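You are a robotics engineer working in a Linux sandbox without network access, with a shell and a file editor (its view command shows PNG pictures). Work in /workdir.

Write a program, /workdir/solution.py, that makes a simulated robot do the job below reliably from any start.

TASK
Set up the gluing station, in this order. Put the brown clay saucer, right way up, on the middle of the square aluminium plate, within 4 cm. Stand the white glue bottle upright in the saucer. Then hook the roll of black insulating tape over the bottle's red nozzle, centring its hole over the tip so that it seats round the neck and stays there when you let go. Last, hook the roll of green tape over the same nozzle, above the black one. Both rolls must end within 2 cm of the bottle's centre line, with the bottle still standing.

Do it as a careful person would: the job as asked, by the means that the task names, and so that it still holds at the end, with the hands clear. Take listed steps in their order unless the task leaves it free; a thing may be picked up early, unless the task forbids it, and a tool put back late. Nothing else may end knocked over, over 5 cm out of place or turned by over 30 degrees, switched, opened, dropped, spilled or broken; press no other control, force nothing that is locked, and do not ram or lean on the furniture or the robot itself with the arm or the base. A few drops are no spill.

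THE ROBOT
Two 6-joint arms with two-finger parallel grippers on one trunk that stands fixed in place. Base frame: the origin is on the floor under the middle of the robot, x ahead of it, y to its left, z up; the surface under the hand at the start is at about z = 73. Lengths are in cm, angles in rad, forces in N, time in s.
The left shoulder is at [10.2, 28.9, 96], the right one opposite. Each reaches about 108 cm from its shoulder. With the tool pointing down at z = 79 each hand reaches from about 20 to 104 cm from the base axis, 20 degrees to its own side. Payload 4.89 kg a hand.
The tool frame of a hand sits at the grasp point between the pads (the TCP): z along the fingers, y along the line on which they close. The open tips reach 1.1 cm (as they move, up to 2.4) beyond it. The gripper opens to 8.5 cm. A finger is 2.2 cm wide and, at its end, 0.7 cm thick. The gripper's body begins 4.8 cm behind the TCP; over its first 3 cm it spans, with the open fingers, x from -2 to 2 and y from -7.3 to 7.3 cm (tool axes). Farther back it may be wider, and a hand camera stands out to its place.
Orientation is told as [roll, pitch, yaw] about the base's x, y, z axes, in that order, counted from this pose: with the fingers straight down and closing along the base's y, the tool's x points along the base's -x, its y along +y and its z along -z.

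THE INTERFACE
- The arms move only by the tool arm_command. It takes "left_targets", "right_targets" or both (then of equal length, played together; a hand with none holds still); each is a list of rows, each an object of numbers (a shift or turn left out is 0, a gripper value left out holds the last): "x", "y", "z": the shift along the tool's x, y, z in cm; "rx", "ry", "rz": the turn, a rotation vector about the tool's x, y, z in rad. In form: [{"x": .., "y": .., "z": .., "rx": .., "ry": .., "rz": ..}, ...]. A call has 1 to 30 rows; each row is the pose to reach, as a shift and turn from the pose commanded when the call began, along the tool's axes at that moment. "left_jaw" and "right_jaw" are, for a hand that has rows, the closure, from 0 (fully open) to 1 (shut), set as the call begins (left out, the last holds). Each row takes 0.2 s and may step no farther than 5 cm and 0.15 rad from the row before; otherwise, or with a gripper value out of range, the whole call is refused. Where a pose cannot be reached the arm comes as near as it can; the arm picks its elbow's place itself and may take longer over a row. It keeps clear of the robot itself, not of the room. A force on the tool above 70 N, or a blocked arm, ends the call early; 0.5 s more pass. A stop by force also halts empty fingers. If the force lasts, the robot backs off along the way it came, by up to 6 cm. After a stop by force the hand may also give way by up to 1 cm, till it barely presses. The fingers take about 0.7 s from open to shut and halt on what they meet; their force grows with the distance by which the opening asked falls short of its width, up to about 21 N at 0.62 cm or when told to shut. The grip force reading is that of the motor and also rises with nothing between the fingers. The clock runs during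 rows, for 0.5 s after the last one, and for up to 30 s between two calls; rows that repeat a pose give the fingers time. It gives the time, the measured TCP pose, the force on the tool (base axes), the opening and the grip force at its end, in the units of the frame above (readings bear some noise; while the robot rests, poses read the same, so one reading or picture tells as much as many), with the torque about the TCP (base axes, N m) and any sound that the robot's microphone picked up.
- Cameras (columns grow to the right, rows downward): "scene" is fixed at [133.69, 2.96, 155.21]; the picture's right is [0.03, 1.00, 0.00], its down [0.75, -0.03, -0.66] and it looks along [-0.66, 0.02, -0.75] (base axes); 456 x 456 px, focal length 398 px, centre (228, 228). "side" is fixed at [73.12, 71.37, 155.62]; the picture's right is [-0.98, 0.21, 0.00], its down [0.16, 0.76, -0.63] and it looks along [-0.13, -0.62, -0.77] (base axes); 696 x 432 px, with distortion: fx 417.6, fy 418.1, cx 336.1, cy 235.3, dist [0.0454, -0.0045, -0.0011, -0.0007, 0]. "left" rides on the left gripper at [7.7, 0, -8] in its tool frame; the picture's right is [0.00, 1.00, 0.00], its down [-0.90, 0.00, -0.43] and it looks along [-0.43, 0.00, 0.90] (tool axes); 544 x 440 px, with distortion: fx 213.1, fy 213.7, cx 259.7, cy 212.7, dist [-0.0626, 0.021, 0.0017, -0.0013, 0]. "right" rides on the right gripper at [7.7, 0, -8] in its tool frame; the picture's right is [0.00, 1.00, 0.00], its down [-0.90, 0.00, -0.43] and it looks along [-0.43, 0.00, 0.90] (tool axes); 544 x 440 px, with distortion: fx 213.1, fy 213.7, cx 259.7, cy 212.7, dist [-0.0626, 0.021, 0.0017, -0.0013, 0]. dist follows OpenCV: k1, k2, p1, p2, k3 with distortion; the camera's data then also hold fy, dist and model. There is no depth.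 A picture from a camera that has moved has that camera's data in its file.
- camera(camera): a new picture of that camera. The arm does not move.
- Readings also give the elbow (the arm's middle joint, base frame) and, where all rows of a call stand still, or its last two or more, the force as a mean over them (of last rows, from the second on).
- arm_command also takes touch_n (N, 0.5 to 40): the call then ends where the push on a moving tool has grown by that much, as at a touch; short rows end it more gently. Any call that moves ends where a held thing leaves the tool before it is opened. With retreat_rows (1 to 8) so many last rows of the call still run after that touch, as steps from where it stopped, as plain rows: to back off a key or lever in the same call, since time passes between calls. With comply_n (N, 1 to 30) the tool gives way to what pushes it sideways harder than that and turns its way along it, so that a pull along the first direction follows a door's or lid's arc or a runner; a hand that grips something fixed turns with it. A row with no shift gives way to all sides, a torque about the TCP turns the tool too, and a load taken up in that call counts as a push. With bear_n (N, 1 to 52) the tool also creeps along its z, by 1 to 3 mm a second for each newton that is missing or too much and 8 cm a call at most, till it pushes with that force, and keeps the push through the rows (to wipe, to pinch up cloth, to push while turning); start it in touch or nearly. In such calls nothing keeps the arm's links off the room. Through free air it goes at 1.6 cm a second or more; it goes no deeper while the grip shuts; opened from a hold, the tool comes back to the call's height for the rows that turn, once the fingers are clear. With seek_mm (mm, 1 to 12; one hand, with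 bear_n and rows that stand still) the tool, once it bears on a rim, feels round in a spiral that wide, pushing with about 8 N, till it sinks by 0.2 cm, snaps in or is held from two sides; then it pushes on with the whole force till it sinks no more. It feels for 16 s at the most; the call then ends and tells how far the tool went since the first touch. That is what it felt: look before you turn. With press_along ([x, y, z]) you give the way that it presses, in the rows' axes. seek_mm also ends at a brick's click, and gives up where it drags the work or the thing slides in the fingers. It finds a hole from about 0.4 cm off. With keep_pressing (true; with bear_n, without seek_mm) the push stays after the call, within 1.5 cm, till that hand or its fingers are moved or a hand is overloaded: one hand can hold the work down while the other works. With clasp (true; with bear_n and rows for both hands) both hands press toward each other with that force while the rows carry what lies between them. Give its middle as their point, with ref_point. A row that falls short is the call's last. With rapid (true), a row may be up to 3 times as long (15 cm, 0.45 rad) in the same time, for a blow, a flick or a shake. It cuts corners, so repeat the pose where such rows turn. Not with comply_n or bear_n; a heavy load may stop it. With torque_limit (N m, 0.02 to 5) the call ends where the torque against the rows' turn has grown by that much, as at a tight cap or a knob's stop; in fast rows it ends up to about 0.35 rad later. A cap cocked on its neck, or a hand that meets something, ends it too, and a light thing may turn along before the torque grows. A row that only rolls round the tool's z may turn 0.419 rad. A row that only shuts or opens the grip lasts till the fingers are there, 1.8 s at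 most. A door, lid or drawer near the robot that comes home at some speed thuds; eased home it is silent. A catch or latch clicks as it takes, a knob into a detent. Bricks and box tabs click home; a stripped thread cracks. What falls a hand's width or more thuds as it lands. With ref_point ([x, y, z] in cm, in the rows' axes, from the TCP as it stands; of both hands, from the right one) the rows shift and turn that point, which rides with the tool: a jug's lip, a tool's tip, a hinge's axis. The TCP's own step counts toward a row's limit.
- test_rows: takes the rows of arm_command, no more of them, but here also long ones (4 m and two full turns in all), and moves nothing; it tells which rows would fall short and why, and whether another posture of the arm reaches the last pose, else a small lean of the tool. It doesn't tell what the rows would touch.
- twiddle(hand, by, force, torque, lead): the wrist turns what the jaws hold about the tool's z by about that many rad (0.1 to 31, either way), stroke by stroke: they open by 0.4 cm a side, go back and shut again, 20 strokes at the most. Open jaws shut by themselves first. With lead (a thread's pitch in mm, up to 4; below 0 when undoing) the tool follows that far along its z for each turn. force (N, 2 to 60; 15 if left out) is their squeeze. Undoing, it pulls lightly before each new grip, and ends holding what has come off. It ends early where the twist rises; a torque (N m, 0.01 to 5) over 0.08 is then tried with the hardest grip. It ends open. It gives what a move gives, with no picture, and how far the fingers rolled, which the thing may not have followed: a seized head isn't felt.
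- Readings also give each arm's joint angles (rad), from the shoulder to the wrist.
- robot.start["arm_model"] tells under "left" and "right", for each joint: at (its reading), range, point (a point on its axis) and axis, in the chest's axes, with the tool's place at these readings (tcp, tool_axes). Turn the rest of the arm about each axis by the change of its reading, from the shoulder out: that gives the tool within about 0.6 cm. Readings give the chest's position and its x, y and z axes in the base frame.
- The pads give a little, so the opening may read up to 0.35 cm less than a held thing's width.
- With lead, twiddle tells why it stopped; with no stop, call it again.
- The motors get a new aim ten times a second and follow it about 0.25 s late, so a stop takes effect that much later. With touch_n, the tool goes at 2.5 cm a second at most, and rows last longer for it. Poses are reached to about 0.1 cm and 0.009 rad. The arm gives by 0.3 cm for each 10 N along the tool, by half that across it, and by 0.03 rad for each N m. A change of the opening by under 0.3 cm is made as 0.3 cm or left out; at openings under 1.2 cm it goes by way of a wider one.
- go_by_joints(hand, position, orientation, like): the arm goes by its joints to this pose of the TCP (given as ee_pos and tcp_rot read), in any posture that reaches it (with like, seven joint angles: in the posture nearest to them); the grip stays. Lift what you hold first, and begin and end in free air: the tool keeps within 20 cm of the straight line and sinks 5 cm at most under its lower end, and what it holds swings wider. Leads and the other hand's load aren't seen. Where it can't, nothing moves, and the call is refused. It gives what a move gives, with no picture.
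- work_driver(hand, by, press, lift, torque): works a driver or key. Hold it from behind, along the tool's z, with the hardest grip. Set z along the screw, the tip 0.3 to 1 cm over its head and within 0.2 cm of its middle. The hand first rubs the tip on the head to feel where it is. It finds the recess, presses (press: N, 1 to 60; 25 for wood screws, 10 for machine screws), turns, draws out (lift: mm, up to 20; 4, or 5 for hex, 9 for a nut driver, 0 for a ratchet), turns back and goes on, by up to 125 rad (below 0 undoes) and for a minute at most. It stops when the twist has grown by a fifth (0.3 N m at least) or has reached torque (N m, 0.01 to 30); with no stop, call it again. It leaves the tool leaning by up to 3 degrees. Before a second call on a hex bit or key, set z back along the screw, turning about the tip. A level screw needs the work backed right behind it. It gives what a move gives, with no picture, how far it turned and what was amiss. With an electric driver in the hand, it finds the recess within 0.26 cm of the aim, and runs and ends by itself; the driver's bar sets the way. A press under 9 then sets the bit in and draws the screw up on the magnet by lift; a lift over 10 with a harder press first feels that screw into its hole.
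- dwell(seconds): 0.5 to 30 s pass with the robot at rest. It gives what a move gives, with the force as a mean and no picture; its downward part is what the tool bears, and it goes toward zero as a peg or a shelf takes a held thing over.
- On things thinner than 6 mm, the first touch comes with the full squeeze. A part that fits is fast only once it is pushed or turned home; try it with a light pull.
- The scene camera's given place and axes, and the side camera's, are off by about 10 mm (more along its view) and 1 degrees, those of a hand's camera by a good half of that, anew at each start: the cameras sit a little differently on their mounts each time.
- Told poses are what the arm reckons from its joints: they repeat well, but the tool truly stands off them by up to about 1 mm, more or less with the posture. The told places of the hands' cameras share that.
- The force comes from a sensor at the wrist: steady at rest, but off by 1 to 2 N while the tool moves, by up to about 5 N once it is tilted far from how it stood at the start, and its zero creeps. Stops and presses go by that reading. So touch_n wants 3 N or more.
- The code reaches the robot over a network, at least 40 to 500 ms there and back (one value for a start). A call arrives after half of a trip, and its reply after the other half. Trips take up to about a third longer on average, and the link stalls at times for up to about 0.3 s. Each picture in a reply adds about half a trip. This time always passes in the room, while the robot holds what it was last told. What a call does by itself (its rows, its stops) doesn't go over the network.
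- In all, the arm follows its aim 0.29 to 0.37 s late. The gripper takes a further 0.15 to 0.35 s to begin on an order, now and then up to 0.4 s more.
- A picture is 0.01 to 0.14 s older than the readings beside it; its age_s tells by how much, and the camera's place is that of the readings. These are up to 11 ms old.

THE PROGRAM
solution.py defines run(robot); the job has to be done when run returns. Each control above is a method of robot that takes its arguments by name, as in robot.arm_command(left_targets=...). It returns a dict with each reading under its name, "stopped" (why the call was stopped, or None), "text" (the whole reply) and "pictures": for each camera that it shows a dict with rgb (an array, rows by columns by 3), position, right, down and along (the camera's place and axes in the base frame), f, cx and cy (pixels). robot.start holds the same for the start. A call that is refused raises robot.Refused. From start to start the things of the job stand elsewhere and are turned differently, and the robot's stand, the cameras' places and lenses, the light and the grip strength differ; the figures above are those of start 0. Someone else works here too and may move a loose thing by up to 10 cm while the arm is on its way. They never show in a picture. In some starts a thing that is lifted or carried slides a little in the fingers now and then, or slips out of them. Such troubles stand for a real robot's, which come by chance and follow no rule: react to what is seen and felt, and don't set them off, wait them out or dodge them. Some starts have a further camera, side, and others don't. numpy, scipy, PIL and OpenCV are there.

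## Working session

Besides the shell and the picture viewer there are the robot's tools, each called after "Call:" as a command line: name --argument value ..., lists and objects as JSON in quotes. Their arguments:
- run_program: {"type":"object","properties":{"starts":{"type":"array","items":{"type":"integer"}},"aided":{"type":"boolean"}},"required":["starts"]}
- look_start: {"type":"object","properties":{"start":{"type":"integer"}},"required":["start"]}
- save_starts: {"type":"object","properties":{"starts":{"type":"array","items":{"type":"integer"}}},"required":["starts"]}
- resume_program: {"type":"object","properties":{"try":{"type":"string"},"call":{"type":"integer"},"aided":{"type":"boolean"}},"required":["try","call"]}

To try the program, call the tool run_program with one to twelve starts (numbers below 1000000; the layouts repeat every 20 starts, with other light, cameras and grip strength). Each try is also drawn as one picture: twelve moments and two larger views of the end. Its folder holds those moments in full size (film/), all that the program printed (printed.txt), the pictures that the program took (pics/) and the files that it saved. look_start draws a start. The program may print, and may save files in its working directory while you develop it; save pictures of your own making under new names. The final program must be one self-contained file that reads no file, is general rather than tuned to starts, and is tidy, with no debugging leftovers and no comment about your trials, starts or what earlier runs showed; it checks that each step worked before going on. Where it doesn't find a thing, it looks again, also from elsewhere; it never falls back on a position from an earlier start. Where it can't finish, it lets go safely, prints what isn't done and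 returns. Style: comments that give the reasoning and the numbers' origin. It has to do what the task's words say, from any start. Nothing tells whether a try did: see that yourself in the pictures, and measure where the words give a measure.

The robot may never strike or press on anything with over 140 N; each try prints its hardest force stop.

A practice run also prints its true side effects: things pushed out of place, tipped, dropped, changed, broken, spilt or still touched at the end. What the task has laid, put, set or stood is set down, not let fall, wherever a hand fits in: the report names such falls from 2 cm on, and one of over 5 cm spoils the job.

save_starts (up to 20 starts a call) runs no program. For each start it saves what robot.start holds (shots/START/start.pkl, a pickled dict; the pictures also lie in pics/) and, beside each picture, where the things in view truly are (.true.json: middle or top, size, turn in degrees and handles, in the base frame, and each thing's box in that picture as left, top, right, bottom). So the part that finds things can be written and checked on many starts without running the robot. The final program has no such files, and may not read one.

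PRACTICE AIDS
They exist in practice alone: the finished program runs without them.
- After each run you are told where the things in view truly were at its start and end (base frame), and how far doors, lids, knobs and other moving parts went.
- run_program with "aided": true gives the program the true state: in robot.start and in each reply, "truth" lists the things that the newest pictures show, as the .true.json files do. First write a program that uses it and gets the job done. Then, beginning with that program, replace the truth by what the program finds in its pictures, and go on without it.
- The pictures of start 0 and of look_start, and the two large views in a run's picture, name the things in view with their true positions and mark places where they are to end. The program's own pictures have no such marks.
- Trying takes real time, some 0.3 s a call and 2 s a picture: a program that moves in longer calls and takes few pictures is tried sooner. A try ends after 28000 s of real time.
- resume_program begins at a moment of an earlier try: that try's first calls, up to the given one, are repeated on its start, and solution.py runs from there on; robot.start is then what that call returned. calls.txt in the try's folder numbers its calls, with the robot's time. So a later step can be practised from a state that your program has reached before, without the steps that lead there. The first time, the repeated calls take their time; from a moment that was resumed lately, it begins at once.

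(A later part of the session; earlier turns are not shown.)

```bash
cd /workdir; ls; ls dev; cat dev/build.sh; wc -l dev/p*.py dev/tail.py
```

```text
dev
pics
runs
shots
solution.py
start0
tools_ls.py
view
build.sh
core.py
lib0.py
mech.py
mech2.py
mont.py
mounts.pkl
p1_head.py
p2_view.py
p3_cal.py
p4_find.py
p5_arm.py
p6_things.py
p7_job.py
summ.py
t_circ.py
t_clut.py
t_core.py
t_find.py
t_map.py
t_meas.py
t_meas2.py
t_pad.py
t_pad0.py
t_pad1.py
t_pl0.py
tail.py
vis0.py
#!/bin/sh
cd /workdir/dev
cat p[1-9]_*.py > core.py
if [ "$1" = final ]; then cp core.py ../solution.py; else cat core.py tail.py | sed "s|^#DROPS|$1|" > ../solution.py; fi
python3 -m py_compile ../solution.py && rm -rf ../__pycache__ && wc -l core.py
   62 dev/p1_head.py
  128 dev/p2_view.py
   59 dev/p3_cal.py
  140 dev/p4_find.py
  139 dev/p5_arm.py
  106 dev/p6_things.py
  404 dev/p7_job.py
   88 dev/tail.py
 1126 total
```

```bash
cd /workdir/dev; cat p1_head.py p2_view.py p3_cal.py
```

```text
"""Sets up the gluing station: saucer on the plate, bottle in the saucer, two rolls on its nozzle.

Lengths are in cm, in the base frame unless said otherwise.

The plate lies beyond the reach of a hand that points straight down, so the hands work at a
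slant, with the camera on the upper side. At that slant the camera is plumb above the grasp
point: it sees a roll as a circle and, later, the nozzle through the held roll's hole. Hole
and nozzle are thus measured in one picture, and the camera's own errors cancel.
"""
import itertools
import math

import cv2
import numpy as np
from scipy import ndimage
from scipy.optimize import least_squares
from scipy.spatial.transform import Rotation

# The things' own sizes. Heights count from what a thing stands on.
BENCH_Z = 73.0
PLATE_SIDES, PLATE_H = (28.0, 30.0), 1.3
PLATE_Z = BENCH_Z + PLATE_H
SAUCER_R, SAUCER_H, SAUCER_FLOOR = 6.85, 2.5, 0.5
SAUCER_WALL, WALL_LEAN = 0.7, math.radians(35)      # its thickness, its lean from upright
BOTTLE_H, BOTTLE_R = 17.5, 3.4                      # with the nozzle; half the body's width
CAP_R, CAP_TOP, CAP_MID = 1.5, 14.5, 13.7           # the cap's round side
NECK_SEAT = 12.05                                   # where the shoulder fills a roll's hole
ROLL_R, ROLL_H = 3.1, 1.9
HOLE_R, CORE_R = 1.7, 2.08                          # inner and outer edge of the card core

# The hand, from the robot's description (tool axes).
FULL_OPEN = 8.5
PAD_HALF_WIDTH = 1.1
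CAMERA_AT = np.array([7.7, 0.0, -8.0])
CAMERA_AXES = np.array([[0, -0.9026, -0.4305], [1, 0, 0], [0, -0.4305, 0.9026]])
POINTING_DOWN = np.diag([-1.0, 1.0, -1.0])
SLANT = math.atan2(7.7, 8.0)                        # puts the camera plumb above the TCP

UP = np.array([0.0, 0.0, 1.0])


def turn_by(vector):
    return cv2.Rodrigues(np.asarray(vector, float))[0]


def turn_between(a, b):
    """The rotation vector, in a's axes, that takes orientation a to b."""
    return Rotation.from_matrix(a.T @ b).as_rotvec()


def heading(azimuth):
    return np.array([math.cos(azimuth), math.sin(azimuth), 0.0])


def at_height(point, z):
    return np.array([point[0], point[1], z], float)


def apart(a, b):
    """Distance in plan."""
    return math.hypot(a[0] - b[0], a[1] - b[1])


# ---------------------------------------------------------------- pictures

class View:
    """A picture, with its camera's place and with colours relative to the white bench."""

    def __init__(self, picture, mount=None):
        self.place = np.array(picture["position"], float)
        self.axes = np.column_stack([picture[k] for k in ("right", "down", "along")])
        self.focal = np.array([picture["f"], picture.get("fy", picture["f"])])
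        self.middle = np.array([picture["cx"], picture["cy"]])
        self.dist = np.array(picture.get("dist", np.zeros(5)), float)
        if mount is not None:
            self.tool_axes = self.axes @ CAMERA_AXES.T
            self.tcp = self.place - self.tool_axes @ CAMERA_AT
            self.set_mount(mount)
        # How far off it may show a thing on the bench: a fixed camera errs by about 1 cm and
        # 1 degree, from a metre away; a hand's is nearer, and gets calibrated.
        self.slack = 3.0 if mount is None else 1.0
        rgb = picture["rgb"].astype(np.float32)
        # The bench fills much of every picture, so the pixels just short of the brightest
        # (those are glare and paper) give its colour under this light.
        light = rgb.sum(2)
        low, high = np.percentile(light, (72, 90))
        self.rgb = rgb / np.median(rgb[(light >= low) & (light <= high)], axis=0).astype(np.float32)

    def set_mount(self, mount):
        """Corrects a hand camera's place by its shift and turn on the hand (tool axes)."""
        self.place = self.tcp + self.tool_axes @ (CAMERA_AT + mount[:3])
        self.axes = self.tool_axes @ turn_by(mount[3:]) @ CAMERA_AXES

    def pixels(self, points):
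        """Where points show, as array indices (column, row); far outside if not in view."""
        local = (points - self.place) @ self.axes
        depth = np.maximum(local[..., 2], 1e-3)
        x, y = local[..., 0] / depth, local[..., 1] / depth
        k1, k2, p1, p2, k3 = self.dist
        r2 = np.minimum(x * x + y * y, 4.0)
        gain = 1 + r2 * (k1 + r2 * (k2 + r2 * k3))
        bent = np.stack([x * gain + 2 * p1 * x * y + p2 * (r2 + 2 * x * x),
                         y * gain + p1 * (r2 + 2 * y * y) + 2 * p2 * x * y], -1)
        return np.clip(bent * self.focal + self.middle - 0.5, -9999, 9999)

    def colours(self, points):
        """Colours at a 2-D array of points; NaN out of view."""
        return self.colours_at(self.pixels(points))

    def colours_at(self, pixels):
        pixels = pixels.astype(np.float32)
        return cv2.remap(self.rgb, pixels[..., 0], pixels[..., 1], cv2.INTER_LINEAR,
                         borderMode=cv2.BORDER_CONSTANT, borderValue=(np.nan,) * 3)


def ramp(value, zero, one):
    return np.clip((value - zero) / (one - zero), 0, 1)


# How well colours fit each material, from 0 to 1. Ratios are used, as shade scales all three.

def clay(rgb):
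    """Terracotta: green is half of red, and blue clearly less again."""
    r, g, b = np.moveaxis(rgb, -1, 0)
    return ramp((r - g) / (r + 0.05), 0.18, 0.38) * ramp((g - b) / (r - b + 0.05), 0.06, 0.15)


def red(rgb):
    """The cap: strongly red, with green and blue alike."""
    r, g, b = np.moveaxis(rgb, -1, 0)
    return ramp((r - g - 2.5 * np.maximum(g - b, 0)) / (r + 0.08), 0.12, 0.5)


def green(rgb):
    r, g, b = np.moveaxis(rgb, -1, 0)
    return ramp((g - np.maximum(r, b)) / (g + 0.08), 0.06, 0.2)


def black(rgb):
    """Black tape shines grey from straight above, up to half as bright as the bench."""
    spread = (rgb.max(-1) - rgb.min(-1)) / (rgb.max(-1) + 0.2)
    return ramp(rgb.mean(-1), 0.72, 0.52) * ramp(spread, 0.25, 0.15)


def card(rgb):
    """The tan core of a roll."""
    r, g, b = np.moveaxis(rgb, -1, 0)
    return ramp((r - b) / (r + 0.15), 0.03, 0.18) * ramp((r - g) / (r + 0.05), 0.35, 0.22)


def steepest(profiles, offsets):
    """For each row, the offset of its steepest rise (to a fraction of a step) and that slope."""
    slope = np.nan_to_num(ndimage.gaussian_filter1d(profiles, 1.5, axis=1, order=1))
    rows = np.arange(len(slope))
    peak = slope[:, 1:-1].argmax(1) + 1
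    before, top, after = (slope[rows, peak + k] for k in (-1, 0, 1))
    shift = np.clip(0.5 * (after - before) / np.maximum(2 * top - before - after, 1e-9), -1, 1)
    return offsets[peak] + shift * (offsets[1] - offsets[0]), top


SPOKES = np.array([heading(a) for a in np.linspace(0, 2 * math.pi, 90, endpoint=False)])


def fit_circle(view, guess, radius, inside, reach):
    """Measures a level circle of known radius near guess; inside(colours) drops at its edge.

    The edge is sought along spokes. The circle's apparent size gives its distance, so the
    result is its middle in all three axes, with the share of its spokes that agree.
    """
    middle, share = np.array(guess, float), 0.0
    for span in (reach, reach / 2, reach / 3):
        pixel = np.linalg.norm(middle - view.place) / view.focal[0]
        offsets = np.arange(-max(span, 3 * pixel), max(span, 3 * pixel), pixel / 2)
        points = middle + SPOKES[:, None] * (radius + offsets)[None, :, None]
        found, slope = steepest(-inside(view.colours(points)), offsets)
        clear = slope > 0.012
        if clear.sum() < 20:
            return middle, 0.0
        # To first order, a shifted and widened circle is linear in the spokes' directions.
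        terms = np.column_stack([SPOKES[:, :2], np.ones(len(SPOKES))])
        triples = (np.arange(len(SPOKES))[:, None] + np.array([[0, 30, 60], [0, 15, 30]])[:, None]) % 90
        trials = np.linalg.solve(terms[triples], found[triples][..., None]).reshape(-1, 3)
        agree = (np.abs(trials @ terms.T - found) < pixel + 0.01 * radius) & clear
        agree = agree[agree.sum(1).argmax()]
        dx, dy, wider = np.linalg.lstsq(terms[agree], found[agree], rcond=None)[0]
        if abs(wider) > 0.4 * radius:
            return middle, 0.0
        middle = view.place + (middle + [dx, dy, 0] - view.place) * radius / (radius + wider)
        share = agree.mean()
    return middle, share


def pad_outline():
    """Points on the edges of both open pads (tool axes), and for each a step to its bright side.

    The pad's dark inner face borders on the bench below and at the end, and on the finger's
    grey side above. Its rounded corners are left out.
    """
    edges = [((-1.1, 4.35, -2.4), (-1.1, 4.35, 0.1), (-1, 0, 0), 8),      # lower edge
             ((1.1, 4.49, -2.4), (1.1, 4.49, 0.1), (0, 1, 0), 8),         # upper edge
             ((-0.4, 4.35, 1.06), (0.4, 4.35, 1.06), (0, 0, 1), 4),       # end
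             ((1.1, 4.5, 0.75), (1.1, 4.85, 0.75), (0, 0, 1), 6),         # across the tip
             ((-1.1, 4.48, -2.71), (-1.1, 4.66, -2.71), (0, 0, -1), 4)]   # across the heel
    points, steps, along = [], [], []
    for side, (first, last, out, count) in itertools.product((1, -1), edges):
        mirror = np.array([1, side, 1])
        points += list(np.linspace(first, last, count) * mirror)
        steps += [np.array(out) * mirror] * count
        along += [np.subtract(last, first) * mirror] * count
    return np.array(points), np.array(steps), np.array(along)


def measure_mount(picture):
    """How a hand's camera sits on its mount, from the open pads that it shows; or None.

    The told place can be off by more than the play of the grasps, and the pads are a
    yardstick that is always in view.
    """
    view = View(picture, np.zeros(6))
    points, steps, along = (v @ view.tool_axes.T for v in pad_outline())
    points += view.tcp
    seen = view.pixels(points)
    normals = (view.pixels(points + 0.01 * along) - seen)[:, ::-1] * [1, -1]
    normals *= np.sign((normals * (view.pixels(points + 0.01 * steps) - seen)).sum(1))[:, None]
    normals /= np.linalg.norm(normals, axis=1, keepdims=True)

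    def brightness(pixels):
        return np.sqrt(view.colours_at(pixels).mean(-1))

    # First over all shifts up to four times the told scatter, which is widest along the view.
    grid = np.mgrid[-1.4:1.41:0.14, -1.4:1.41:0.14, -3.0:3.01:0.2].reshape(3, -1).T @ CAMERA_AXES.T
    pixels = view.pixels(points - (grid @ view.tool_axes.T)[:, None])
    contrast = np.nan_to_num(brightness(pixels + 2.5 * normals) - brightness(pixels - 2.5 * normals))
    mount = np.r_[grid[np.clip(contrast, -0.2, 0.2).sum(1).argmax()], 0, 0, 0]
    scatter = np.array([0.7, 0.4, 0.9, 0.006, 0.006, 0.006])
    for span in (5, 3):
        view.set_mount(mount)
        offsets = np.arange(-span, span + 0.1, 0.5)
        seen = view.pixels(points)
        found, slope = steepest(brightness(seen[:, None] + normals[:, None] * offsets[:, None]), offsets)
        edge, clear = seen + normals * found[:, None], slope > 0.01

        def misfit(trial):
            view.set_mount(trial)
            return np.r_[((view.pixels(points) - edge) * normals).sum(1) * clear / 0.7, trial / scatter]

        fit = least_squares(misfit, mount, loss="soft_l1", x_scale=scatter)
        mount = fit.x
    return mount if np.mean(clear & (np.abs(fit.fun[:-6]) < 1.5)) > 0.75 else None
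```

```bash
cd /workdir/dev; cat p4_find.py p5_arm.py
```

```text
# ---------------------------------------------------------------- finding things

# A plan of all the bench that the arms can reach, fine enough for a roll's 0.4 cm core.
CELL = 0.25
PLAN = np.mgrid[40:125:CELL, -72:72:CELL].transpose(1, 2, 0)


def plan_view(view, z, every=1):
    """The picture as seen from above, true for what lies at height z."""
    plan = PLAN[::every, ::every]
    return view.colours(np.dstack([plan, np.full(plan.shape[:2], z)]))


def ring_mean(image, inner, outer):
    """At each cell of the plan, the mean over a ring round it."""
    size = int(outer / CELL)
    radii = np.hypot(*np.mgrid[-size:size + 1, -size:size + 1]) * CELL
    kernel = ((radii >= inner) & (radii <= outer)).astype(np.float32)
    return cv2.filter2D(np.nan_to_num(image).astype(np.float32), -1, kernel / kernel.sum())


def saucer_score(view):
    colour = clay(plan_view(view, BENCH_Z + SAUCER_H))
    return ring_mean(colour, 0, SAUCER_R - 0.3) * (1 - ring_mean(colour, SAUCER_R + 0.5, SAUCER_R + 3)) ** 2


def cap_score(view):
    """A red disc with the nozzle above it. The red label passes too, but only in single views."""
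    colour = red(plan_view(view, BENCH_Z + CAP_MID))
    nozzle = ring_mean(red(plan_view(view, BENCH_Z + BOTTLE_H - 1.5)), 0, 0.5)
    return ring_mean(colour, 0, CAP_R) * (0.5 + 0.5 * nozzle) * (1 - ring_mean(colour, 2.5, 4)) ** 2


def roll_score(view, tape):
    """A ring of tape round a card core, and no more of that colour further out."""
    top = plan_view(view, BENCH_Z + ROLL_H + 0.3)        # a little up, to fit the plate too
    colour = tape(top)
    return (ring_mean(colour, CORE_R + 0.3, ROLL_R - 0.2) * ring_mean(card(top), HOLE_R - 0.2, CORE_R)
            * (1 - ring_mean(colour, ROLL_R + 0.8, ROLL_R + 2.5)) ** 2)


PLATE_YAWS = np.radians(np.arange(0, 90, 5))


def plate_scores(view):
    """For each yaw: four straight edges, the plate's size apart, with bare bench outside them.

    Glare can turn any part of the plate as white as the bench, but its edges still show.
    """
    cell, side = 2 * CELL, sum(PLATE_SIDES) / 2
    light = np.log(plan_view(view, PLATE_Z, 2).mean(-1) + 0.1)
    slopes = np.dstack([np.nan_to_num(ndimage.gaussian_filter(light, 0.7, order=o)) for o in ((1, 0), (0, 1))])
    bench = np.nan_to_num(ramp(light, -0.35, -0.15))
    # The outlines of black things, the fingers among them, are no edges of the plate.
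    usable = ndimage.minimum_filter(np.nan_to_num(light, nan=-9) > -1.0, 7)
    size = int((side * 0.71 + 3) / cell)
    offsets = np.mgrid[-size:size + 1, -size:size + 1].transpose(1, 2, 0) * cell

    def mean_over(image, region):
        return cv2.filter2D(image.astype(np.float32), -1, (region / region.sum()).astype(np.float32),
                            borderType=cv2.BORDER_CONSTANT)

    scores = np.ones((len(PLATE_YAWS),) + light.shape, np.float32)
    for score, yaw in zip(scores, PLATE_YAWS):
        for a, b in ((yaw, yaw + math.pi / 2), (yaw + math.pi / 2, yaw)):
            across, along = heading(a)[:2], heading(b)[:2]
            edge = ramp(np.abs(slopes @ across) - 2 * np.abs(slopes @ along), 0.003, 0.02) * usable
            edge = ndimage.maximum_filter(edge, 3)         # one square has to fit both side lengths
            beside = np.abs(offsets @ along) < side / 2
            for beyond in (offsets @ across - side / 2, -offsets @ across - side / 2):
                score *= 0.05 + (mean_over(edge, beside & (np.abs(beyond) < 0.6))
                                 * mean_over(bench, beside & (np.abs(beyond - 3) < 0.6)))
    return np.sqrt(scores).repeat(2, 1).repeat(2, 2)


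def locate(views, maps, least):
    """Where the views' score maps agree that a thing is (x, y); None if all score too little."""
    votes = 0.01 * sum(maps)
    for view, scores in zip(views, maps):
        votes = votes + ndimage.maximum_filter(scores, 2 * int(view.slack / CELL) + 1)
    vote = PLAN[np.unravel_index(votes.argmax(), votes.shape)]
    places, weights = [], []
    for view, scores in zip(views, maps):
        near = scores * (np.abs(PLAN - vote).max(-1) <= view.slack + 1)
        if near.max() >= least:
            places.append(PLAN[near >= 0.95 * near.max()].mean(0))
            weights.append((near.max() / view.slack) ** 2)
    return np.average(places, axis=0, weights=weights) if places else None


def locate_plate(views):
    """The middle of the plate's top and its yaw, or None."""
    scores = [plate_scores(view) for view in views]
    middle = locate(views, [s.max(0) for s in scores], 0.45)
    if middle is None:
        return None
    near = np.linalg.norm(PLAN - middle, axis=-1) < 3
    return at_height(middle, PLATE_Z), PLATE_YAWS[sum(s[:, near].max(1) ** 2 for s in scores).argmax()]


def bench_outline(views):
    """Which cells of the plan belong to the bench: the hull of what two views show as white."""
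    white = sum((plan_view(view, BENCH_Z).min(-1) > 0.75).astype(int) for view in views) >= 2
    parts, _ = ndimage.label(ndimage.binary_opening(white, iterations=3))
    bench = parts == np.bincount(parts[parts > 0], minlength=2).argmax()
    hull = cv2.convexHull(np.argwhere(bench)[:, ::-1].astype(np.int32))
    return cv2.fillConvexPoly(np.zeros(bench.shape, np.uint8), hull, 1) > 0


def bare(rgb):
    """Pale and colourless: the bench or the plate, even in shade."""
    return (rgb.mean(-1) > 0.5) & (rgb.min(-1) > 0.72 * rgb.max(-1))


def map_clutter(views, bench):
    """What stands on the bench, as upright columns (x, y, top, radius).

    Space is free wherever some view looks through it onto something pale and colourless.
    What is left encloses the dark or coloured things, and errs on the large side.
    """
    every, levels = 3, (0.3, 1.0, 2.2, 3.5, 5.0, 6.5, 8.0, 11.0, 14.0, 17.0, 20.0)
    left = ndimage.binary_erosion(bench, iterations=int(2.5 / CELL))[::every, ::every]
    tops = np.zeros(left.shape)
    for level, above in zip(levels, levels[1:]):
        for view in views:
            free = bare(plan_view(view, BENCH_Z + level, every))
            cells = int(view.slack / (every * CELL))
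            left = left & ~ndimage.minimum_filter(ndimage.binary_opening(free), 2 * cells + 1)
        tops[left] = BENCH_Z + above
    filled = tops > 0
    return np.column_stack([PLAN[::every, ::every][filled], tops[filled], np.zeros(filled.sum())])


def map_litter(view, foot, radius):
    """What lies just round a thing and is too thin to show from afar, as columns 1 cm high."""
    around = foot + SPOKES[::2, None] * np.arange(radius + 0.6, radius + 3.5, 0.4)[:, None]
    taken = around[~bare(view.colours(around + 0.4 * UP))]
    return np.column_stack([taken + UP, np.zeros(len(taken))])


# ---------------------------------------------------------------- the arms

def slanted(azimuth, slant=SLANT):
    """Tool axes with the fingers down and along azimuth, closing level, the camera on top."""
    x = math.cos(slant) * heading(azimuth) + math.sin(slant) * UP
    z = math.sin(slant) * heading(azimuth) - math.cos(slant) * UP
    return np.column_stack([x, np.cross(z, x), z])


def tip_reach(opening):
    """How far the tips stand beyond the TCP: they swing on 5.7 cm links, from 1.1 to 2.5 cm."""
    return math.sqrt(5.7 ** 2 - (opening / 2 - 0.47) ** 2) - 3.17


def hand_spheres(opening):
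    """The hand as spheres (x, y, z, radius) in tool axes."""
    half, tip = opening / 2, tip_reach(opening)
    spheres = [(0, 0, -11.5, 3.8), (0, 0, -17, 4.3), (7.7, 0, -9.5, 3.2)]      # palm, wrist, camera
    for side in (1, -1):
        spheres += [(x, side * (half + 0.35), tip - z, 0.6) for x in (-0.6, 0.6) for z in (0.5, 2.0)]
        spheres += [(0, side * (half + 1.2), tip - 4.5, 1.5), (0, side * (3.5 + 0.42 * half), -6.3, 2.0),
                    (0, side * 2, -6.8, 2.0)]
    return np.array(spheres)


def placed(spheres, origin, axes):
    return np.column_stack([origin + spheres[:, :3] @ axes.T, spheres[:, 3]])


def clearance(spheres, columns):
    """The least gap between spheres and upright columns (x, y, top, radius)."""
    columns = columns[np.hypot(*(columns[:, :2] - spheres[0, :2]).T) < 45]
    offsets = spheres[:, None] - columns
    beside = np.maximum(np.hypot(offsets[..., 0], offsets[..., 1]) - columns[:, 3], 0)
    return (np.hypot(beside, np.maximum(offsets[..., 2], 0)) - spheres[:, 3:]).min(initial=99)


class Arm:
    """One arm: what it can reach, its moves, its last readings and its camera."""

    def __init__(self, robot, side):
        self.robot, self.side = robot, side
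        self.sign = 1 if side == "left" else -1
        self.mount = np.zeros(6)
        self.asked = FULL_OPEN
        model = robot.start["arm_model"][side]
        chest, origin = np.transpose(robot.start["chest axes"]), robot.start["chest position"]
        self.used = [j for j, (low, high) in enumerate(model["range"]) if high > low]
        self.zero, self.range, points, pivots = (np.array(model[key])[self.used]
                                                 for key in ("at", "range", "point", "axis"))
        self.points = np.vstack([points, model["tcp"]]) @ chest.T + origin
        self.pivots = pivots @ chest.T / np.linalg.norm(pivots, axis=1, keepdims=True)
        self.zero_axes = Rotation.from_matrix(chest @ np.transpose(model["tool_axes"])).as_matrix()
        self.read(robot.start)

    def read(self, reply):
        self.tcp = np.array(reply[self.side + "_ee_pos"], float)
        self.axes = Rotation.from_euler("xyz", reply[self.side + "_tcp_rot"]).as_matrix() @ POINTING_DOWN
        self.angles = np.array(reply[self.side + "_joint angles"])[self.used]
        self.opening = reply[self.side + "_grip_width"]

    def chain(self, angles):
        """For these joint angles: the joints' points and the TCP, the joints' axes, the tool's axes."""
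        turn, points, pivots = np.eye(3), [self.points[0]], []
        for pivot, link, angle in zip(self.pivots, np.diff(self.points, axis=0), angles - self.zero):
            pivots.append(turn @ pivot)
            turn = turn @ turn_by(pivot * angle)
            points.append(points[-1] + turn @ link)
        return np.array(points), np.array(pivots), turn @ self.zero_axes

    def solve(self, tcp, axes, angles):
        """Joint angles for a pose, by damped steps from the given ones; None if it is a strain."""
        for _ in range(30):
            points, pivots, now = self.chain(angles)
            error = np.r_[(tcp - points[-1]) / 30, now @ turn_between(now, axes)]     # 30 cm weigh as 1 rad
            if np.linalg.norm(error) < 2e-3:
                spare = np.minimum(angles - self.range[:, 0], self.range[:, 1] - angles)
                return angles if spare.min() > 0.08 else None
            jacobian = np.vstack([np.cross(pivots, points[-1] - points[:-1]).T / 30, pivots.T])
            step = jacobian.T @ np.linalg.solve(jacobian @ jacobian.T + 1e-3 * np.eye(6), error)
            angles = angles + step * min(1, 0.4 / np.abs(step).max())
        return None

    def spheres(self, poses, opening):
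        """Forearm, wrist and hand as spheres at each of the poses; None if one is out of reach."""
        angles, result = self.angles, []
        for tcp, axes in poses:
            angles = self.solve(tcp, axes, angles)
            if angles is None:
                return None
            points = self.chain(angles)[0]
            links = np.vstack([np.linspace(points[2], points[3], 5), points[4], tcp - 24 * axes[:, 2]])
            result.append(np.vstack([placed(hand_spheres(opening), tcp, axes),
                                     np.column_stack([links, np.full(len(links), 6.0)])]))
        return result

    def bearing(self, point, inward=0.0):
        """The azimuth from the arm's base to a point, turned inward to the robot's middle."""
        return math.atan2(point[1] - self.points[0, 1], point[0] - self.points[0, 0]) - self.sign * inward

    def move(self, *poses, step=4.5, opening=None, settle=0, touch=None):
        """Goes straight from pose to pose, step cm a row; tells why it was stopped, if it was."""
        if opening is not None:
            self.asked = opening
        options = {self.side + "_jaw": 1 - self.asked / FULL_OPEN}
        if touch:
            options["touch_n"] = touch
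        poses = list(poses) or [(self.tcp, self.axes)]
        poses += poses[-1:] * settle
        # One call takes 30 rows, of at most 5 cm and 0.15 rad.
        for _ in range(10):
            rows, last = [], (self.tcp, self.axes)
            while poses and len(rows) < 30:
                shift, turn = poses[0][0] - last[0], turn_between(last[1], poses[0][1])
                count = math.ceil(max(np.linalg.norm(shift) / step, np.linalg.norm(turn) / 0.14, 1))
                last = poses.pop(0) if count == 1 else (last[0] + shift / count, last[1] @ turn_by(turn / count))
                row = np.r_[(last[0] - self.tcp) @ self.axes, turn_between(self.axes, last[1])]
                rows.append(dict(zip(("x", "y", "z", "rx", "ry", "rz"), row.tolist())))
            reply = self.robot.arm_command(**{self.side + "_targets": rows}, **options)
            self.read(reply)
            if reply["stopped"] or not poses:
                return reply["stopped"]
        return "the arm does not get there"

    def set_opening(self, opening):
        """The fingers take up to 0.75 s to begin and 0.7 s for a full stroke: five rows and a call's end."""
        self.move(opening=opening, settle=4)

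    def holds(self):
        """Empty fingers go on to the opening that was asked."""
        return self.opening > self.asked + 0.3

    def picture(self):
        return self.robot.camera(camera=self.side)["pictures"][self.side]

    def look(self):
        return View(self.picture(), self.mount)
```

```bash
cd /workdir/dev; cat p6_things.py p7_job.py
```

```text
# ---------------------------------------------------------------- the things and their grasps

class Thing:
    """A thing of the job. All are gripped on a round part, so any azimuth of the hand will do.

    foot is the middle of its underside. Each kind gives:
    outline        its (height, radius) steps, as an obstacle
    mark_height    the height of the circle by which it is measured
    gap, squeeze   the openings to come in with and to ask for in holding it. The full force
                   comes 0.62 cm short of its width; no more is asked than shows a loss clearly
    carry_z, pace  the height of its foot and the cm a row when it is carried
    inward         the range and the best of the hand's azimuths, in degrees from the arm's own
    """
    inward = (range(-10, 91, 10), 20)
    height_doubt = 1.5

    def __init__(self, name):
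        self.name, self.foot, self.done = name, None, False
        self.missed = []                     # azimuths at which a grasp failed

    def pose(self, arm, foot, azimuth, back=0.0):
        """The hand's pose for holding it at foot, or so many cm back along its way in."""
        offset, axes, way_out = self.grasp(arm)
        turn = turn_by(UP * azimuth)
        return foot + turn @ (offset + back * way_out), turn @ axes

    def columns(self):
        return np.array([[*self.foot[:2], self.foot[2] + height, radius] for height, radius in self.outline])

    def spheres(self, foot):
        """Its lower edge, which is what would meet anything that stands on the bench."""
        ring = foot + UP + SPOKES[::6] * (self.outline[0][1] - 1)
        return np.column_stack([ring, np.ones(len(ring))])

    def measure(self, view, guess):
        """Its foot, from a near picture and a guess good to about 1 cm; None if it isn't there."""
        middle, good = self.fit(view, guess + UP * self.mark_height)
        return middle - UP * self.mark_height if good else None


class Saucer(Thing):
    outline, mark_height = [(SAUCER_H, SAUCER_R)], SAUCER_H
    gap, squeeze = SAUCER_WALL + 1.6, 0.0
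    carry_z, pace = PLATE_Z + 2.5, 2.5       # held by one side, it droops
    inward = (range(-40, 71, 10), 0)
    least_score, tolerance = 0.5, 2.0

    def score(self, view):
        return saucer_score(view)

    def fit(self, view, guess):
        middle, share = fit_circle(view, guess, SAUCER_R, clay, 1.5)
        return middle, share > 0.55          # the fingers may hide a third of the rim

    def grasp(self, arm):
        """Wider than the hand opens, it is pinched by its near wall, the tips half way down it."""
        axes = slanted(0, WALL_LEAN) @ turn_by(UP * arm.sign * math.pi / 2)
        wall = np.array([-6.0, 0, SAUCER_H / 2])
        return wall - axes[:, 2] * tip_reach(SAUCER_WALL), axes, -axes[:, 2]


class Bottle(Thing):
    outline, mark_height = [(NECK_SEAT + 2 * ROLL_H, BOTTLE_R), (BOTTLE_H, CAP_R)], CAP_TOP
    gap, squeeze = FULL_OPEN, 2 * CAP_R - 0.9
    carry_z, pace = PLATE_Z + 1.6, 2.0
    least_score, tolerance = 0.45, 1.3

    def score(self, view):
        return cap_score(view)

    def fit(self, view, guess):
        middle, share = fit_circle(view, guess, CAP_R, red, 1.0)
        return middle, share > 0.65

    def grasp(self, arm):
        """By the cap, so that it hangs plumb; the pads' lower corners stay above the shoulder."""
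        axes = slanted(0)
        return UP * CAP_MID + axes @ [0.2, 0, 0.85 - tip_reach(2 * CAP_R)], axes, UP


class Roll(Thing):
    outline, mark_height = [(ROLL_H, ROLL_R)], ROLL_H
    gap, squeeze = FULL_OPEN, 2 * ROLL_R - 1.0
    carry_z, pace = PLATE_Z + 1.6, 3.0
    tolerance, height_doubt = 0.7, 0.25

    def __init__(self, name, tape, least_score):
        super().__init__(name)
        self.tape, self.least_score = tape, least_score

    def score(self, view):
        return roll_score(view, self.tape)

    def fit(self, view, guess):
        """The core's outer edge: first by its tan colour, then more sharply by its red alone."""
        rough, _ = fit_circle(view, guess, CORE_R, lambda rgb: card(rgb) * rgb[..., 0], 1.0)
        middle, share = fit_circle(view, rough, CORE_R, lambda rgb: rgb[..., 0], 0.3)
        tape = np.nan_to_num(self.tape(view.colours(middle + SPOKES[None] * (CORE_R + ROLL_R) / 2)))
        return middle, share > 0.65 and tape.mean() > 0.3

    def grasp(self, arm):
        """Across its outside, which leaves the hole free; the pads' lower corners 0.3 cm up."""
        axes = slanted(0)
        return UP * 0.3 + axes @ [PAD_HALF_WIDTH, 0, -tip_reach(2 * ROLL_R)], axes, UP


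# ---------------------------------------------------------------- the job

TRAVEL_Z = PLATE_Z + SAUCER_FLOOR + BOTTLE_H + 6     # the tips hang up to 4 cm below the TCP
NEAR = 4.5                                           # from here on, the way in is felt for
TOUCH = 3.5                                          # N: just over the moving sensor's error
BESIDE = SAUCER_R + BOTTLE_R + 2                     # from the saucer's middle, where a load rises
PARK = (60, 46, 106)                                 # for the left hand; the right one mirrors it
LOOKOUTS = [(80, 22, 104), (68, 38, 104), (84, 44, 104), (62, 20, 106)]


class Hitch(Exception):
    """A try went wrong; the thing is looked for and tried again."""


def crowding(gap):
    """The cost of a gap, in cm of detour: none from 3 cm on, 45 where things would touch."""
    return 5 * max(0.0, 3 - gap) ** 2


class Station:
    def __init__(self, robot):
        self.robot = robot
        self.arms = [Arm(robot, "left"), Arm(robot, "right")]
        self.saucer, self.bottle = Saucer("saucer"), Bottle("glue bottle")
        # Green tape is dull from afar, and its colour is rare, so a lower score will do.
        self.rolls = [Roll("black roll", black, 0.25), Roll("green roll", green, 0.12)]
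        self.things = [self.saucer, self.bottle] + self.rolls
        self.plate = self.plate_yaw = None
        self.clutter = np.zeros((0, 4))
        self.working = None                  # the arm that is out over the bench

    # ---- looking

    def fixed_views(self):
        names = [name for name in self.robot.start["pictures"] if name not in ("left", "right")]
        return [View(self.robot.camera(camera=name)["pictures"][name]) for name in names]

    def stand_at(self, arm, place):
        tcp = np.array(place, float) * [1, arm.sign, 1]
        arm.move((at_height(arm.tcp, max(arm.tcp[2], TRAVEL_Z)), arm.axes),
                 (tcp, slanted(arm.bearing(tcp, math.radians(20)))), opening=FULL_OPEN, settle=2)

    def park(self):
        if self.working:
            self.stand_at(self.working, PARK)
            self.working = None

    def survey(self):
        """Calibrates the hands' cameras; finds the plate, the things and what is in the way."""
        views = []
        for arm in self.arms:
            # The camera comes on top by half a turn of the wrist, which has room one way only.
            arm.move((arm.tcp + 0, slanted(arm.sign * math.radians(-100), 0)))
            pictures, mounts = [self.robot.start["pictures"][arm.side]], []
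            for lookout in LOOKOUTS:
                self.stand_at(arm, lookout)
                pictures.append(arm.picture())
                mount = measure_mount(pictures[-1])
                mounts += [] if mount is None else [mount]
                if len(mounts) == 2:
                    break
            if mounts:
                arm.mount = np.mean(mounts, axis=0)
            views += [View(picture, arm.mount) for picture in pictures]
            self.stand_at(arm, PARK)
        views += self.fixed_views()
        self.plate, self.plate_yaw = locate_plate(views) or (None, None)
        if self.plate is None:
            raise Hitch("the plate is not to be seen")
        for thing in self.things:
            self.spot(thing, views)
        clutter = map_clutter(views, bench_outline(views))
        other = self.beyond_plate(clutter[:, :2]) > 1.5
        for thing in self.things:
            if thing.foot is not None:
                other &= np.hypot(*(clutter[:, :2] - thing.foot[:2]).T) > thing.outline[0][1] + 1.5
        self.clutter = clutter[other]

    def beyond_plate(self, places):
        """How far places lie outside the plate's edge; negative on it."""
        local = (np.asarray(places)[..., :2] - self.plate[:2]) @ turn_by(UP * self.plate_yaw)[:2, :2]
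        return np.abs(local).max(-1) - sum(PLATE_SIDES) / 4

    def floor(self, place):
        return PLATE_Z if self.beyond_plate(place) < 0 else BENCH_Z

    def spot(self, thing, views, within=np.inf, wrong=()):
        """Finds the thing roughly: within so far of its last place, away from the wrong places."""
        allowed = np.ones(PLAN.shape[:2], bool)
        if thing.foot is not None:
            allowed &= np.linalg.norm(PLAN - thing.foot[:2], axis=-1) < within
        for place in wrong:
            allowed &= np.linalg.norm(PLAN - place[:2], axis=-1) > 4
        place = locate(views, [thing.score(view) * allowed for view in views], thing.least_score)
        if place is not None:
            thing.foot = at_height(place, self.floor(place))
        return place is not None

    def support(self, thing, place):
        """The height of the thing's foot if it rests properly at this place."""
        if isinstance(thing, Roll) and self.bottle.done and apart(place, self.bottle.foot) < HOLE_R:
            return self.goal(thing)[2]
        if thing is not self.saucer and self.saucer.done and apart(place, self.saucer.foot) < SAUCER_R - 1.5:
            return PLATE_Z + SAUCER_FLOOR
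        return self.floor(place)

    def measure(self, thing, view):
        """Its exact foot if it is at its place, at its goal or up to 13 cm from its place; else None."""
        foot = thing.measure(view, thing.foot)
        if foot is None and isinstance(thing, Roll) and apart(thing.foot, self.bottle.foot) < 13:
            foot = thing.measure(view, self.goal(thing))
        if foot is None and self.spot(thing, [view], within=13):
            foot = thing.measure(view, thing.foot)
        if foot is None:
            return None
        # A distance from apparent size errs by its square, so a support that fits is the better guide.
        z, sight = self.support(thing, foot), foot + UP * thing.mark_height - view.place
        if abs(foot[2] - z) < thing.height_doubt + sight @ sight / 1200:
            foot = foot + sight * (z - foot[2]) / sight[2]
        return foot

    def watch(self, arm, thing):
        """Looks until the thing lies still, and notes its place; the last view, None if it isn't seen."""
        for _ in range(6):
            view, before = arm.look(), thing.foot
            foot = self.measure(thing, view)
            if foot is None:
                thing.foot = before
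                return None
            thing.foot = foot
            if apart(foot, before) < 0.4:
                break
            self.robot.dwell(seconds=0.5)
        return view

    def find(self, thing):
        """Brings a hand's camera plumb above the thing and measures it; gives that view."""
        wrong = []
        for round_ in range(2 * len(LOOKOUTS)):
            for _ in range(3):
                if thing.foot is None:
                    break
                aim = thing.foot
                arm, azimuth = self.lookout_over(aim)
                self.travel(arm, (at_height(aim, TRAVEL_Z), slanted(azimuth)), FULL_OPEN)
                view = self.watch(arm, thing)
                if view is None:
                    wrong.append(aim)
                    break
                if apart(aim, thing.foot) < 2.5:
                    return view
            self.park()
            views = []
            for arm in self.arms:
                self.stand_at(arm, LOOKOUTS[round_ % len(LOOKOUTS)])
                views.append(arm.look())
                self.stand_at(arm, PARK)
            if not self.spot(thing, views + self.fixed_views(), wrong=wrong[1:]):
                thing.foot = None
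                if round_ >= len(LOOKOUTS) - 1:
                    break
        thing.foot = None
        return None

    # ---- planning

    def obstacles(self, but):
        others = [thing.columns() for thing in self.things if thing is not but and thing.foot is not None]
        return np.vstack([self.clutter] + others)

    def lookout_over(self, place):
        """The arm on that side if it can look down on the place, and its azimuth."""
        arms = sorted(self.arms, key=lambda arm: apart(arm.points[0], place) - 20 * (arm is self.working))
        for arm, inward in itertools.product(arms, (20, 10, 40)):
            azimuth = arm.bearing(place, math.radians(inward))
            if arm.spheres([(at_height(place, TRAVEL_Z), slanted(azimuth))], FULL_OPEN):
                return arm, azimuth
        raise Hitch("it is out of reach")

    def stances(self, arm, thing, foot, columns):
        """(cost, azimuth) for the ways in which the arm can hold the thing at foot, best first."""
        choices, best = thing.inward
        found = []
        for inward in choices:
            azimuth = arm.bearing(foot, math.radians(inward))
            low = thing.pose(arm, foot, azimuth)
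            poses = [(at_height(low[0], TRAVEL_Z), low[1]), thing.pose(arm, foot, azimuth, NEAR), low]
            spheres = arm.spheres(poses, thing.gap)
            if spheres:
                cost = abs(inward - best) / 5 + crowding(min(clearance(s, columns) for s in spheres))
                found.append((cost, azimuth))
        return sorted(found)

    def choose_grasp(self, thing, view):
        """The arm and azimuth with most room, here and where the thing is to go."""
        columns = np.vstack([self.obstacles(thing), map_litter(view, thing.foot, thing.outline[0][1])])
        options = []
        for arm in self.arms:
            ends = self.stances(arm, thing, self.goal(thing), self.obstacles(thing) if not isinstance(thing, Roll) else self.clutter)
            for cost, azimuth in self.stances(arm, thing, thing.foot, columns) if ends else ():
                cost += apart(arm.points[0], thing.foot) / 3 + 5 * (arm is not self.working)
                cost += sum(15 for missed in thing.missed if abs(missed - azimuth) < 0.3)
                options.append((cost + ends[0][0], arm.side, arm, azimuth, ends[0][1]))
        if not options:
            raise Hitch("it is out of reach")
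        return min(options)[2:]

    def plan_carry(self, arm, thing, azimuth, end, end_azimuth):
        """Poses that lift the thing and carry it to above end: low and straight where there is room."""
        columns, start = self.obstacles(thing), thing.foot
        middle = (start + end) / 2
        routes = [(apart(start, via) + apart(via, end) + 4 * rise, rise, via)
                  for via in middle + np.mgrid[-24:25:8, -24:25:8, 0:1].reshape(3, -1).T
                  for rise in (0, 2.5, 5, 9, 14, 20)]
        best = (np.inf, None)
        for length, rise, via in sorted(routes, key=lambda route: route[0]):
            if length >= best[0]:
                break
            z = max(thing.carry_z + rise, start[2] + 1.5)
            legs = [np.linspace(a, b, math.ceil(apart(a, b) / thing.pace) + 1)[1:] for a, b in ((start, via), (via, end))]
            feet = [at_height(place, z) for place in np.vstack([start] + legs)]
            poses = [thing.pose(arm, foot, a) for foot, a in zip(feet, np.linspace(azimuth, end_azimuth, len(feet)))]
            # What is under the load counts a little too: that is what it would fall on.
            cost = length + sum(crowding(clearance(thing.spheres(foot), columns) + 1.5)
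                                + 0.05 * crowding(clearance(thing.spheres(at_height(foot, BENCH_Z)), columns))
                                for foot in feet)
            if cost < best[0]:
                spheres = arm.spheres(poses, thing.squeeze + 1)
                cost += sum(crowding(clearance(s, columns) + 0.5) for s in spheres) if spheres else np.inf
            if cost < best[0]:
                best = (cost, poses)
        if best[1] is None:
            raise Hitch("there is no way to carry it")
        return best[1]

    def goal(self, thing):
        """Where the thing's foot belongs."""
        if thing is self.saucer:
            return self.plate
        if thing is self.bottle:
            return at_height(self.saucer.foot, PLATE_Z + SAUCER_FLOOR)
        return at_height(self.bottle.foot, PLATE_Z + SAUCER_FLOOR + NECK_SEAT + ROLL_H * self.rolls.index(thing))

    def in_place(self, thing):
        goal = self.goal(thing)
        return apart(thing.foot, goal) < thing.tolerance and abs(thing.foot[2] - goal[2]) < 0.1

    # ---- moving

    def travel(self, arm, pose, opening):
        """Takes the empty hand up, across above everything, and down to the pose."""
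        if self.working is not arm:
            self.park()
            self.working = arm
        arm.move((at_height(arm.tcp, max(arm.tcp[2], TRAVEL_Z)), arm.axes),
                 (at_height(pose[0], TRAVEL_Z), pose[1]), pose, opening=opening, settle=2)
        if np.linalg.norm(arm.tcp - pose[0]) > 1:
            raise Hitch("the arm fell short")

    def check_unmoved(self, arm, thing):
        before = thing.foot
        if self.watch(arm, thing) is None or apart(before, thing.foot) > 1.3:
            raise Hitch("it has been moved")
        if thing is self.saucer:
            thing.foot = before              # seen from the side, its thick rim misleads by 0.5 cm

    def pick(self, arm, thing, azimuth, end, end_azimuth):
        """Grips the thing; gives the poses that carry it to above end."""
        near = thing.pose(arm, thing.foot, azimuth, NEAR)
        self.travel(arm, (near[0] + 6 * UP, near[1]), thing.gap)
        self.check_unmoved(arm, thing)
        way = self.plan_carry(arm, thing, azimuth, end, end_azimuth)
        arm.move(thing.pose(arm, thing.foot, azimuth, NEAR), step=2, settle=1)
        self.check_unmoved(arm, thing)
        aim = thing.foot
        pose = thing.pose(arm, aim, azimuth)
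        arm.move(pose, step=0.7, touch=6, settle=1)
        if np.linalg.norm(arm.tcp - pose[0]) > 0.6:
            thing.missed.append(azimuth)
            raise Hitch("the fingers met something on the way in")
        if thing is not self.saucer:
            self.check_unmoved(arm, thing)
            if apart(aim, thing.foot) > 0.3:
                arm.move(thing.pose(arm, thing.foot, azimuth), step=0.5)
        arm.set_opening(thing.squeeze)
        if not arm.holds() or arm.opening > thing.squeeze + 1.5:
            thing.missed.append(azimuth)
            raise Hitch("the grasp did not take")
        return way

    def carry(self, arm, thing, *poses, **how):
        """Moves with the thing in hand; tells whether the move was stopped."""
        stopped = arm.move(*poses, **how)
        self.follow(arm, thing)
        if not arm.holds() or "left the tool" in (stopped or ""):
            raise Hitch("it slipped out of the fingers")
        return stopped

    def follow(self, arm, thing):
        offset, axes, _ = thing.grasp(arm)
        thing.foot = arm.tcp - arm.axes @ axes.T @ offset

    def shifted(self, arm, shift):
        return arm.tcp + shift, arm.axes

    def lower(self, arm, thing, z):
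        """Lets the thing down by feel; its foot should meet something at z. Gives how much sooner it did."""
        for _ in range(2):
            self.carry(arm, thing, self.shifted(arm, UP * (z - 1.0 - thing.foot[2])), step=0.17, touch=TOUCH)
            if thing.foot[2] < z + 1.5:
                break
            self.carry(arm, thing, self.shifted(arm, 0.5 * UP), step=0.5)
        return thing.foot[2] - z

    def let_go(self, arm, thing):
        """Opens a little first, so that a thing which stands askew settles between the pads."""
        if arm.asked < thing.gap:
            arm.set_opening(min(thing.gap, thing.squeeze + 2.3))
        if arm.asked < thing.gap:
            arm.set_opening(thing.gap)
        if arm.tcp[2] < TRAVEL_Z - 1:
            _, axes, way_out = thing.grasp(arm)
            arm.move(self.shifted(arm, min(NEAR, TRAVEL_Z - arm.tcp[2]) * arm.axes @ axes.T @ way_out), step=1.2)

    def put_saucer(self, arm, azimuth):
        self.carry(arm, self.saucer, self.saucer.pose(arm, self.plate + 2 * UP, azimuth), step=1)
        self.lower(arm, self.saucer, PLATE_Z)

    def put_bottle(self, arm, azimuth):
        bottle, view = self.bottle, arm.look()
        foot = self.saucer.measure(view, self.saucer.foot)
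        held = bottle.measure(view, bottle.foot)
        slid = np.zeros(3) if held is None else held - bottle.foot
        over = at_height(self.saucer.foot, PLATE_Z + SAUCER_H + 1.5) - slid
        self.carry(arm, bottle, bottle.pose(arm, at_height(bottle.foot, max(over[2], bottle.foot[2])), azimuth),
                   bottle.pose(arm, at_height(over, max(over[2], bottle.foot[2])), azimuth),
                   bottle.pose(arm, over - 2 * UP, azimuth), step=1.5)
        self.lower(arm, bottle, self.goal(bottle)[2] - slid[2])

    def hook(self, arm, roll, azimuth):
        seat, cap_top = self.goal(roll), self.bottle.foot[2] + CAP_TOP
        held = roll.measure(arm.look(), roll.foot)
        slid = np.zeros(3) if held is None else held - roll.foot
        over = at_height(seat, self.bottle.foot[2] + BOTTLE_H + 1.8) - slid
        self.carry(arm, roll, roll.pose(arm, at_height(roll.foot, over[2]), azimuth), roll.pose(arm, over, azimuth), settle=1)
        for _ in range(3):
            for z in (cap_top + 1.6, None):
                view = arm.look()
                hole, cap = roll.measure(view, roll.foot + slid), self.bottle.measure(view, self.bottle.foot)
                if hole is not None:
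                    slid = hole - roll.foot
                shift = at_height((self.bottle.foot if cap is None else cap) - roll.foot - slid, 0)
                print("    hook", None if hole is None else slid.round(2), None if cap is None else (cap - self.bottle.foot).round(2), shift.round(2))
                if z is not None:
                    self.carry(arm, roll, self.shifted(arm, shift), self.shifted(arm, shift + UP * (z - roll.foot[2] - slid[2])), step=1.2, settle=1)
                elif np.linalg.norm(shift) > 0.04:
                    self.carry(arm, roll, self.shifted(arm, shift), step=0.5)
            if self.lower(arm, roll, seat[2] - slid[2]) < 0.5:
                return
            self.carry(arm, roll, self.shifted(arm, UP * (cap_top + 1.6 - roll.foot[2] - slid[2])), step=0.7, settle=1)
        self.lower(arm, roll, seat[2] - slid[2])

    def put_in_place(self, thing):
        """One step of the job. Each try begins with a look, which is also the check of the last."""
        for tries_left in range(10, -1, -1):
            arm = None
            try:
                view = self.find(thing)
                if view is None:
                    return "it is not to be found"
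                if self.in_place(thing):
                    thing.done = True
                    return None
                if not tries_left:
                    break
                arm, azimuth, end_azimuth = self.choose_grasp(thing, view)
                end = self.goal(thing) - (thing is not self.saucer) * BESIDE * heading(end_azimuth)
                self.carry(arm, thing, *self.pick(arm, thing, azimuth, end, end_azimuth), settle=1)
                if thing is self.saucer:
                    self.put_saucer(arm, end_azimuth)
                elif thing is self.bottle:
                    self.put_bottle(arm, end_azimuth)
                else:
                    self.hook(arm, thing, end_azimuth)
            except Hitch as hitch:
                print(f"The {thing.name}: {hitch}.")
                if thing.foot is not None and apart(thing.foot, self.goal(thing)) > 2:
                    thing.foot = at_height(thing.foot, self.floor(thing.foot))
            if arm:
                self.let_go(arm, thing)
        return "every try failed"


def run(robot):
    station = Station(robot)
    station.survey()
    for thing in station.things:
        why = station.put_in_place(thing)
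        if why:
            print(f"Not done: the {thing.name}: {why}")
            break
    station.park()
```

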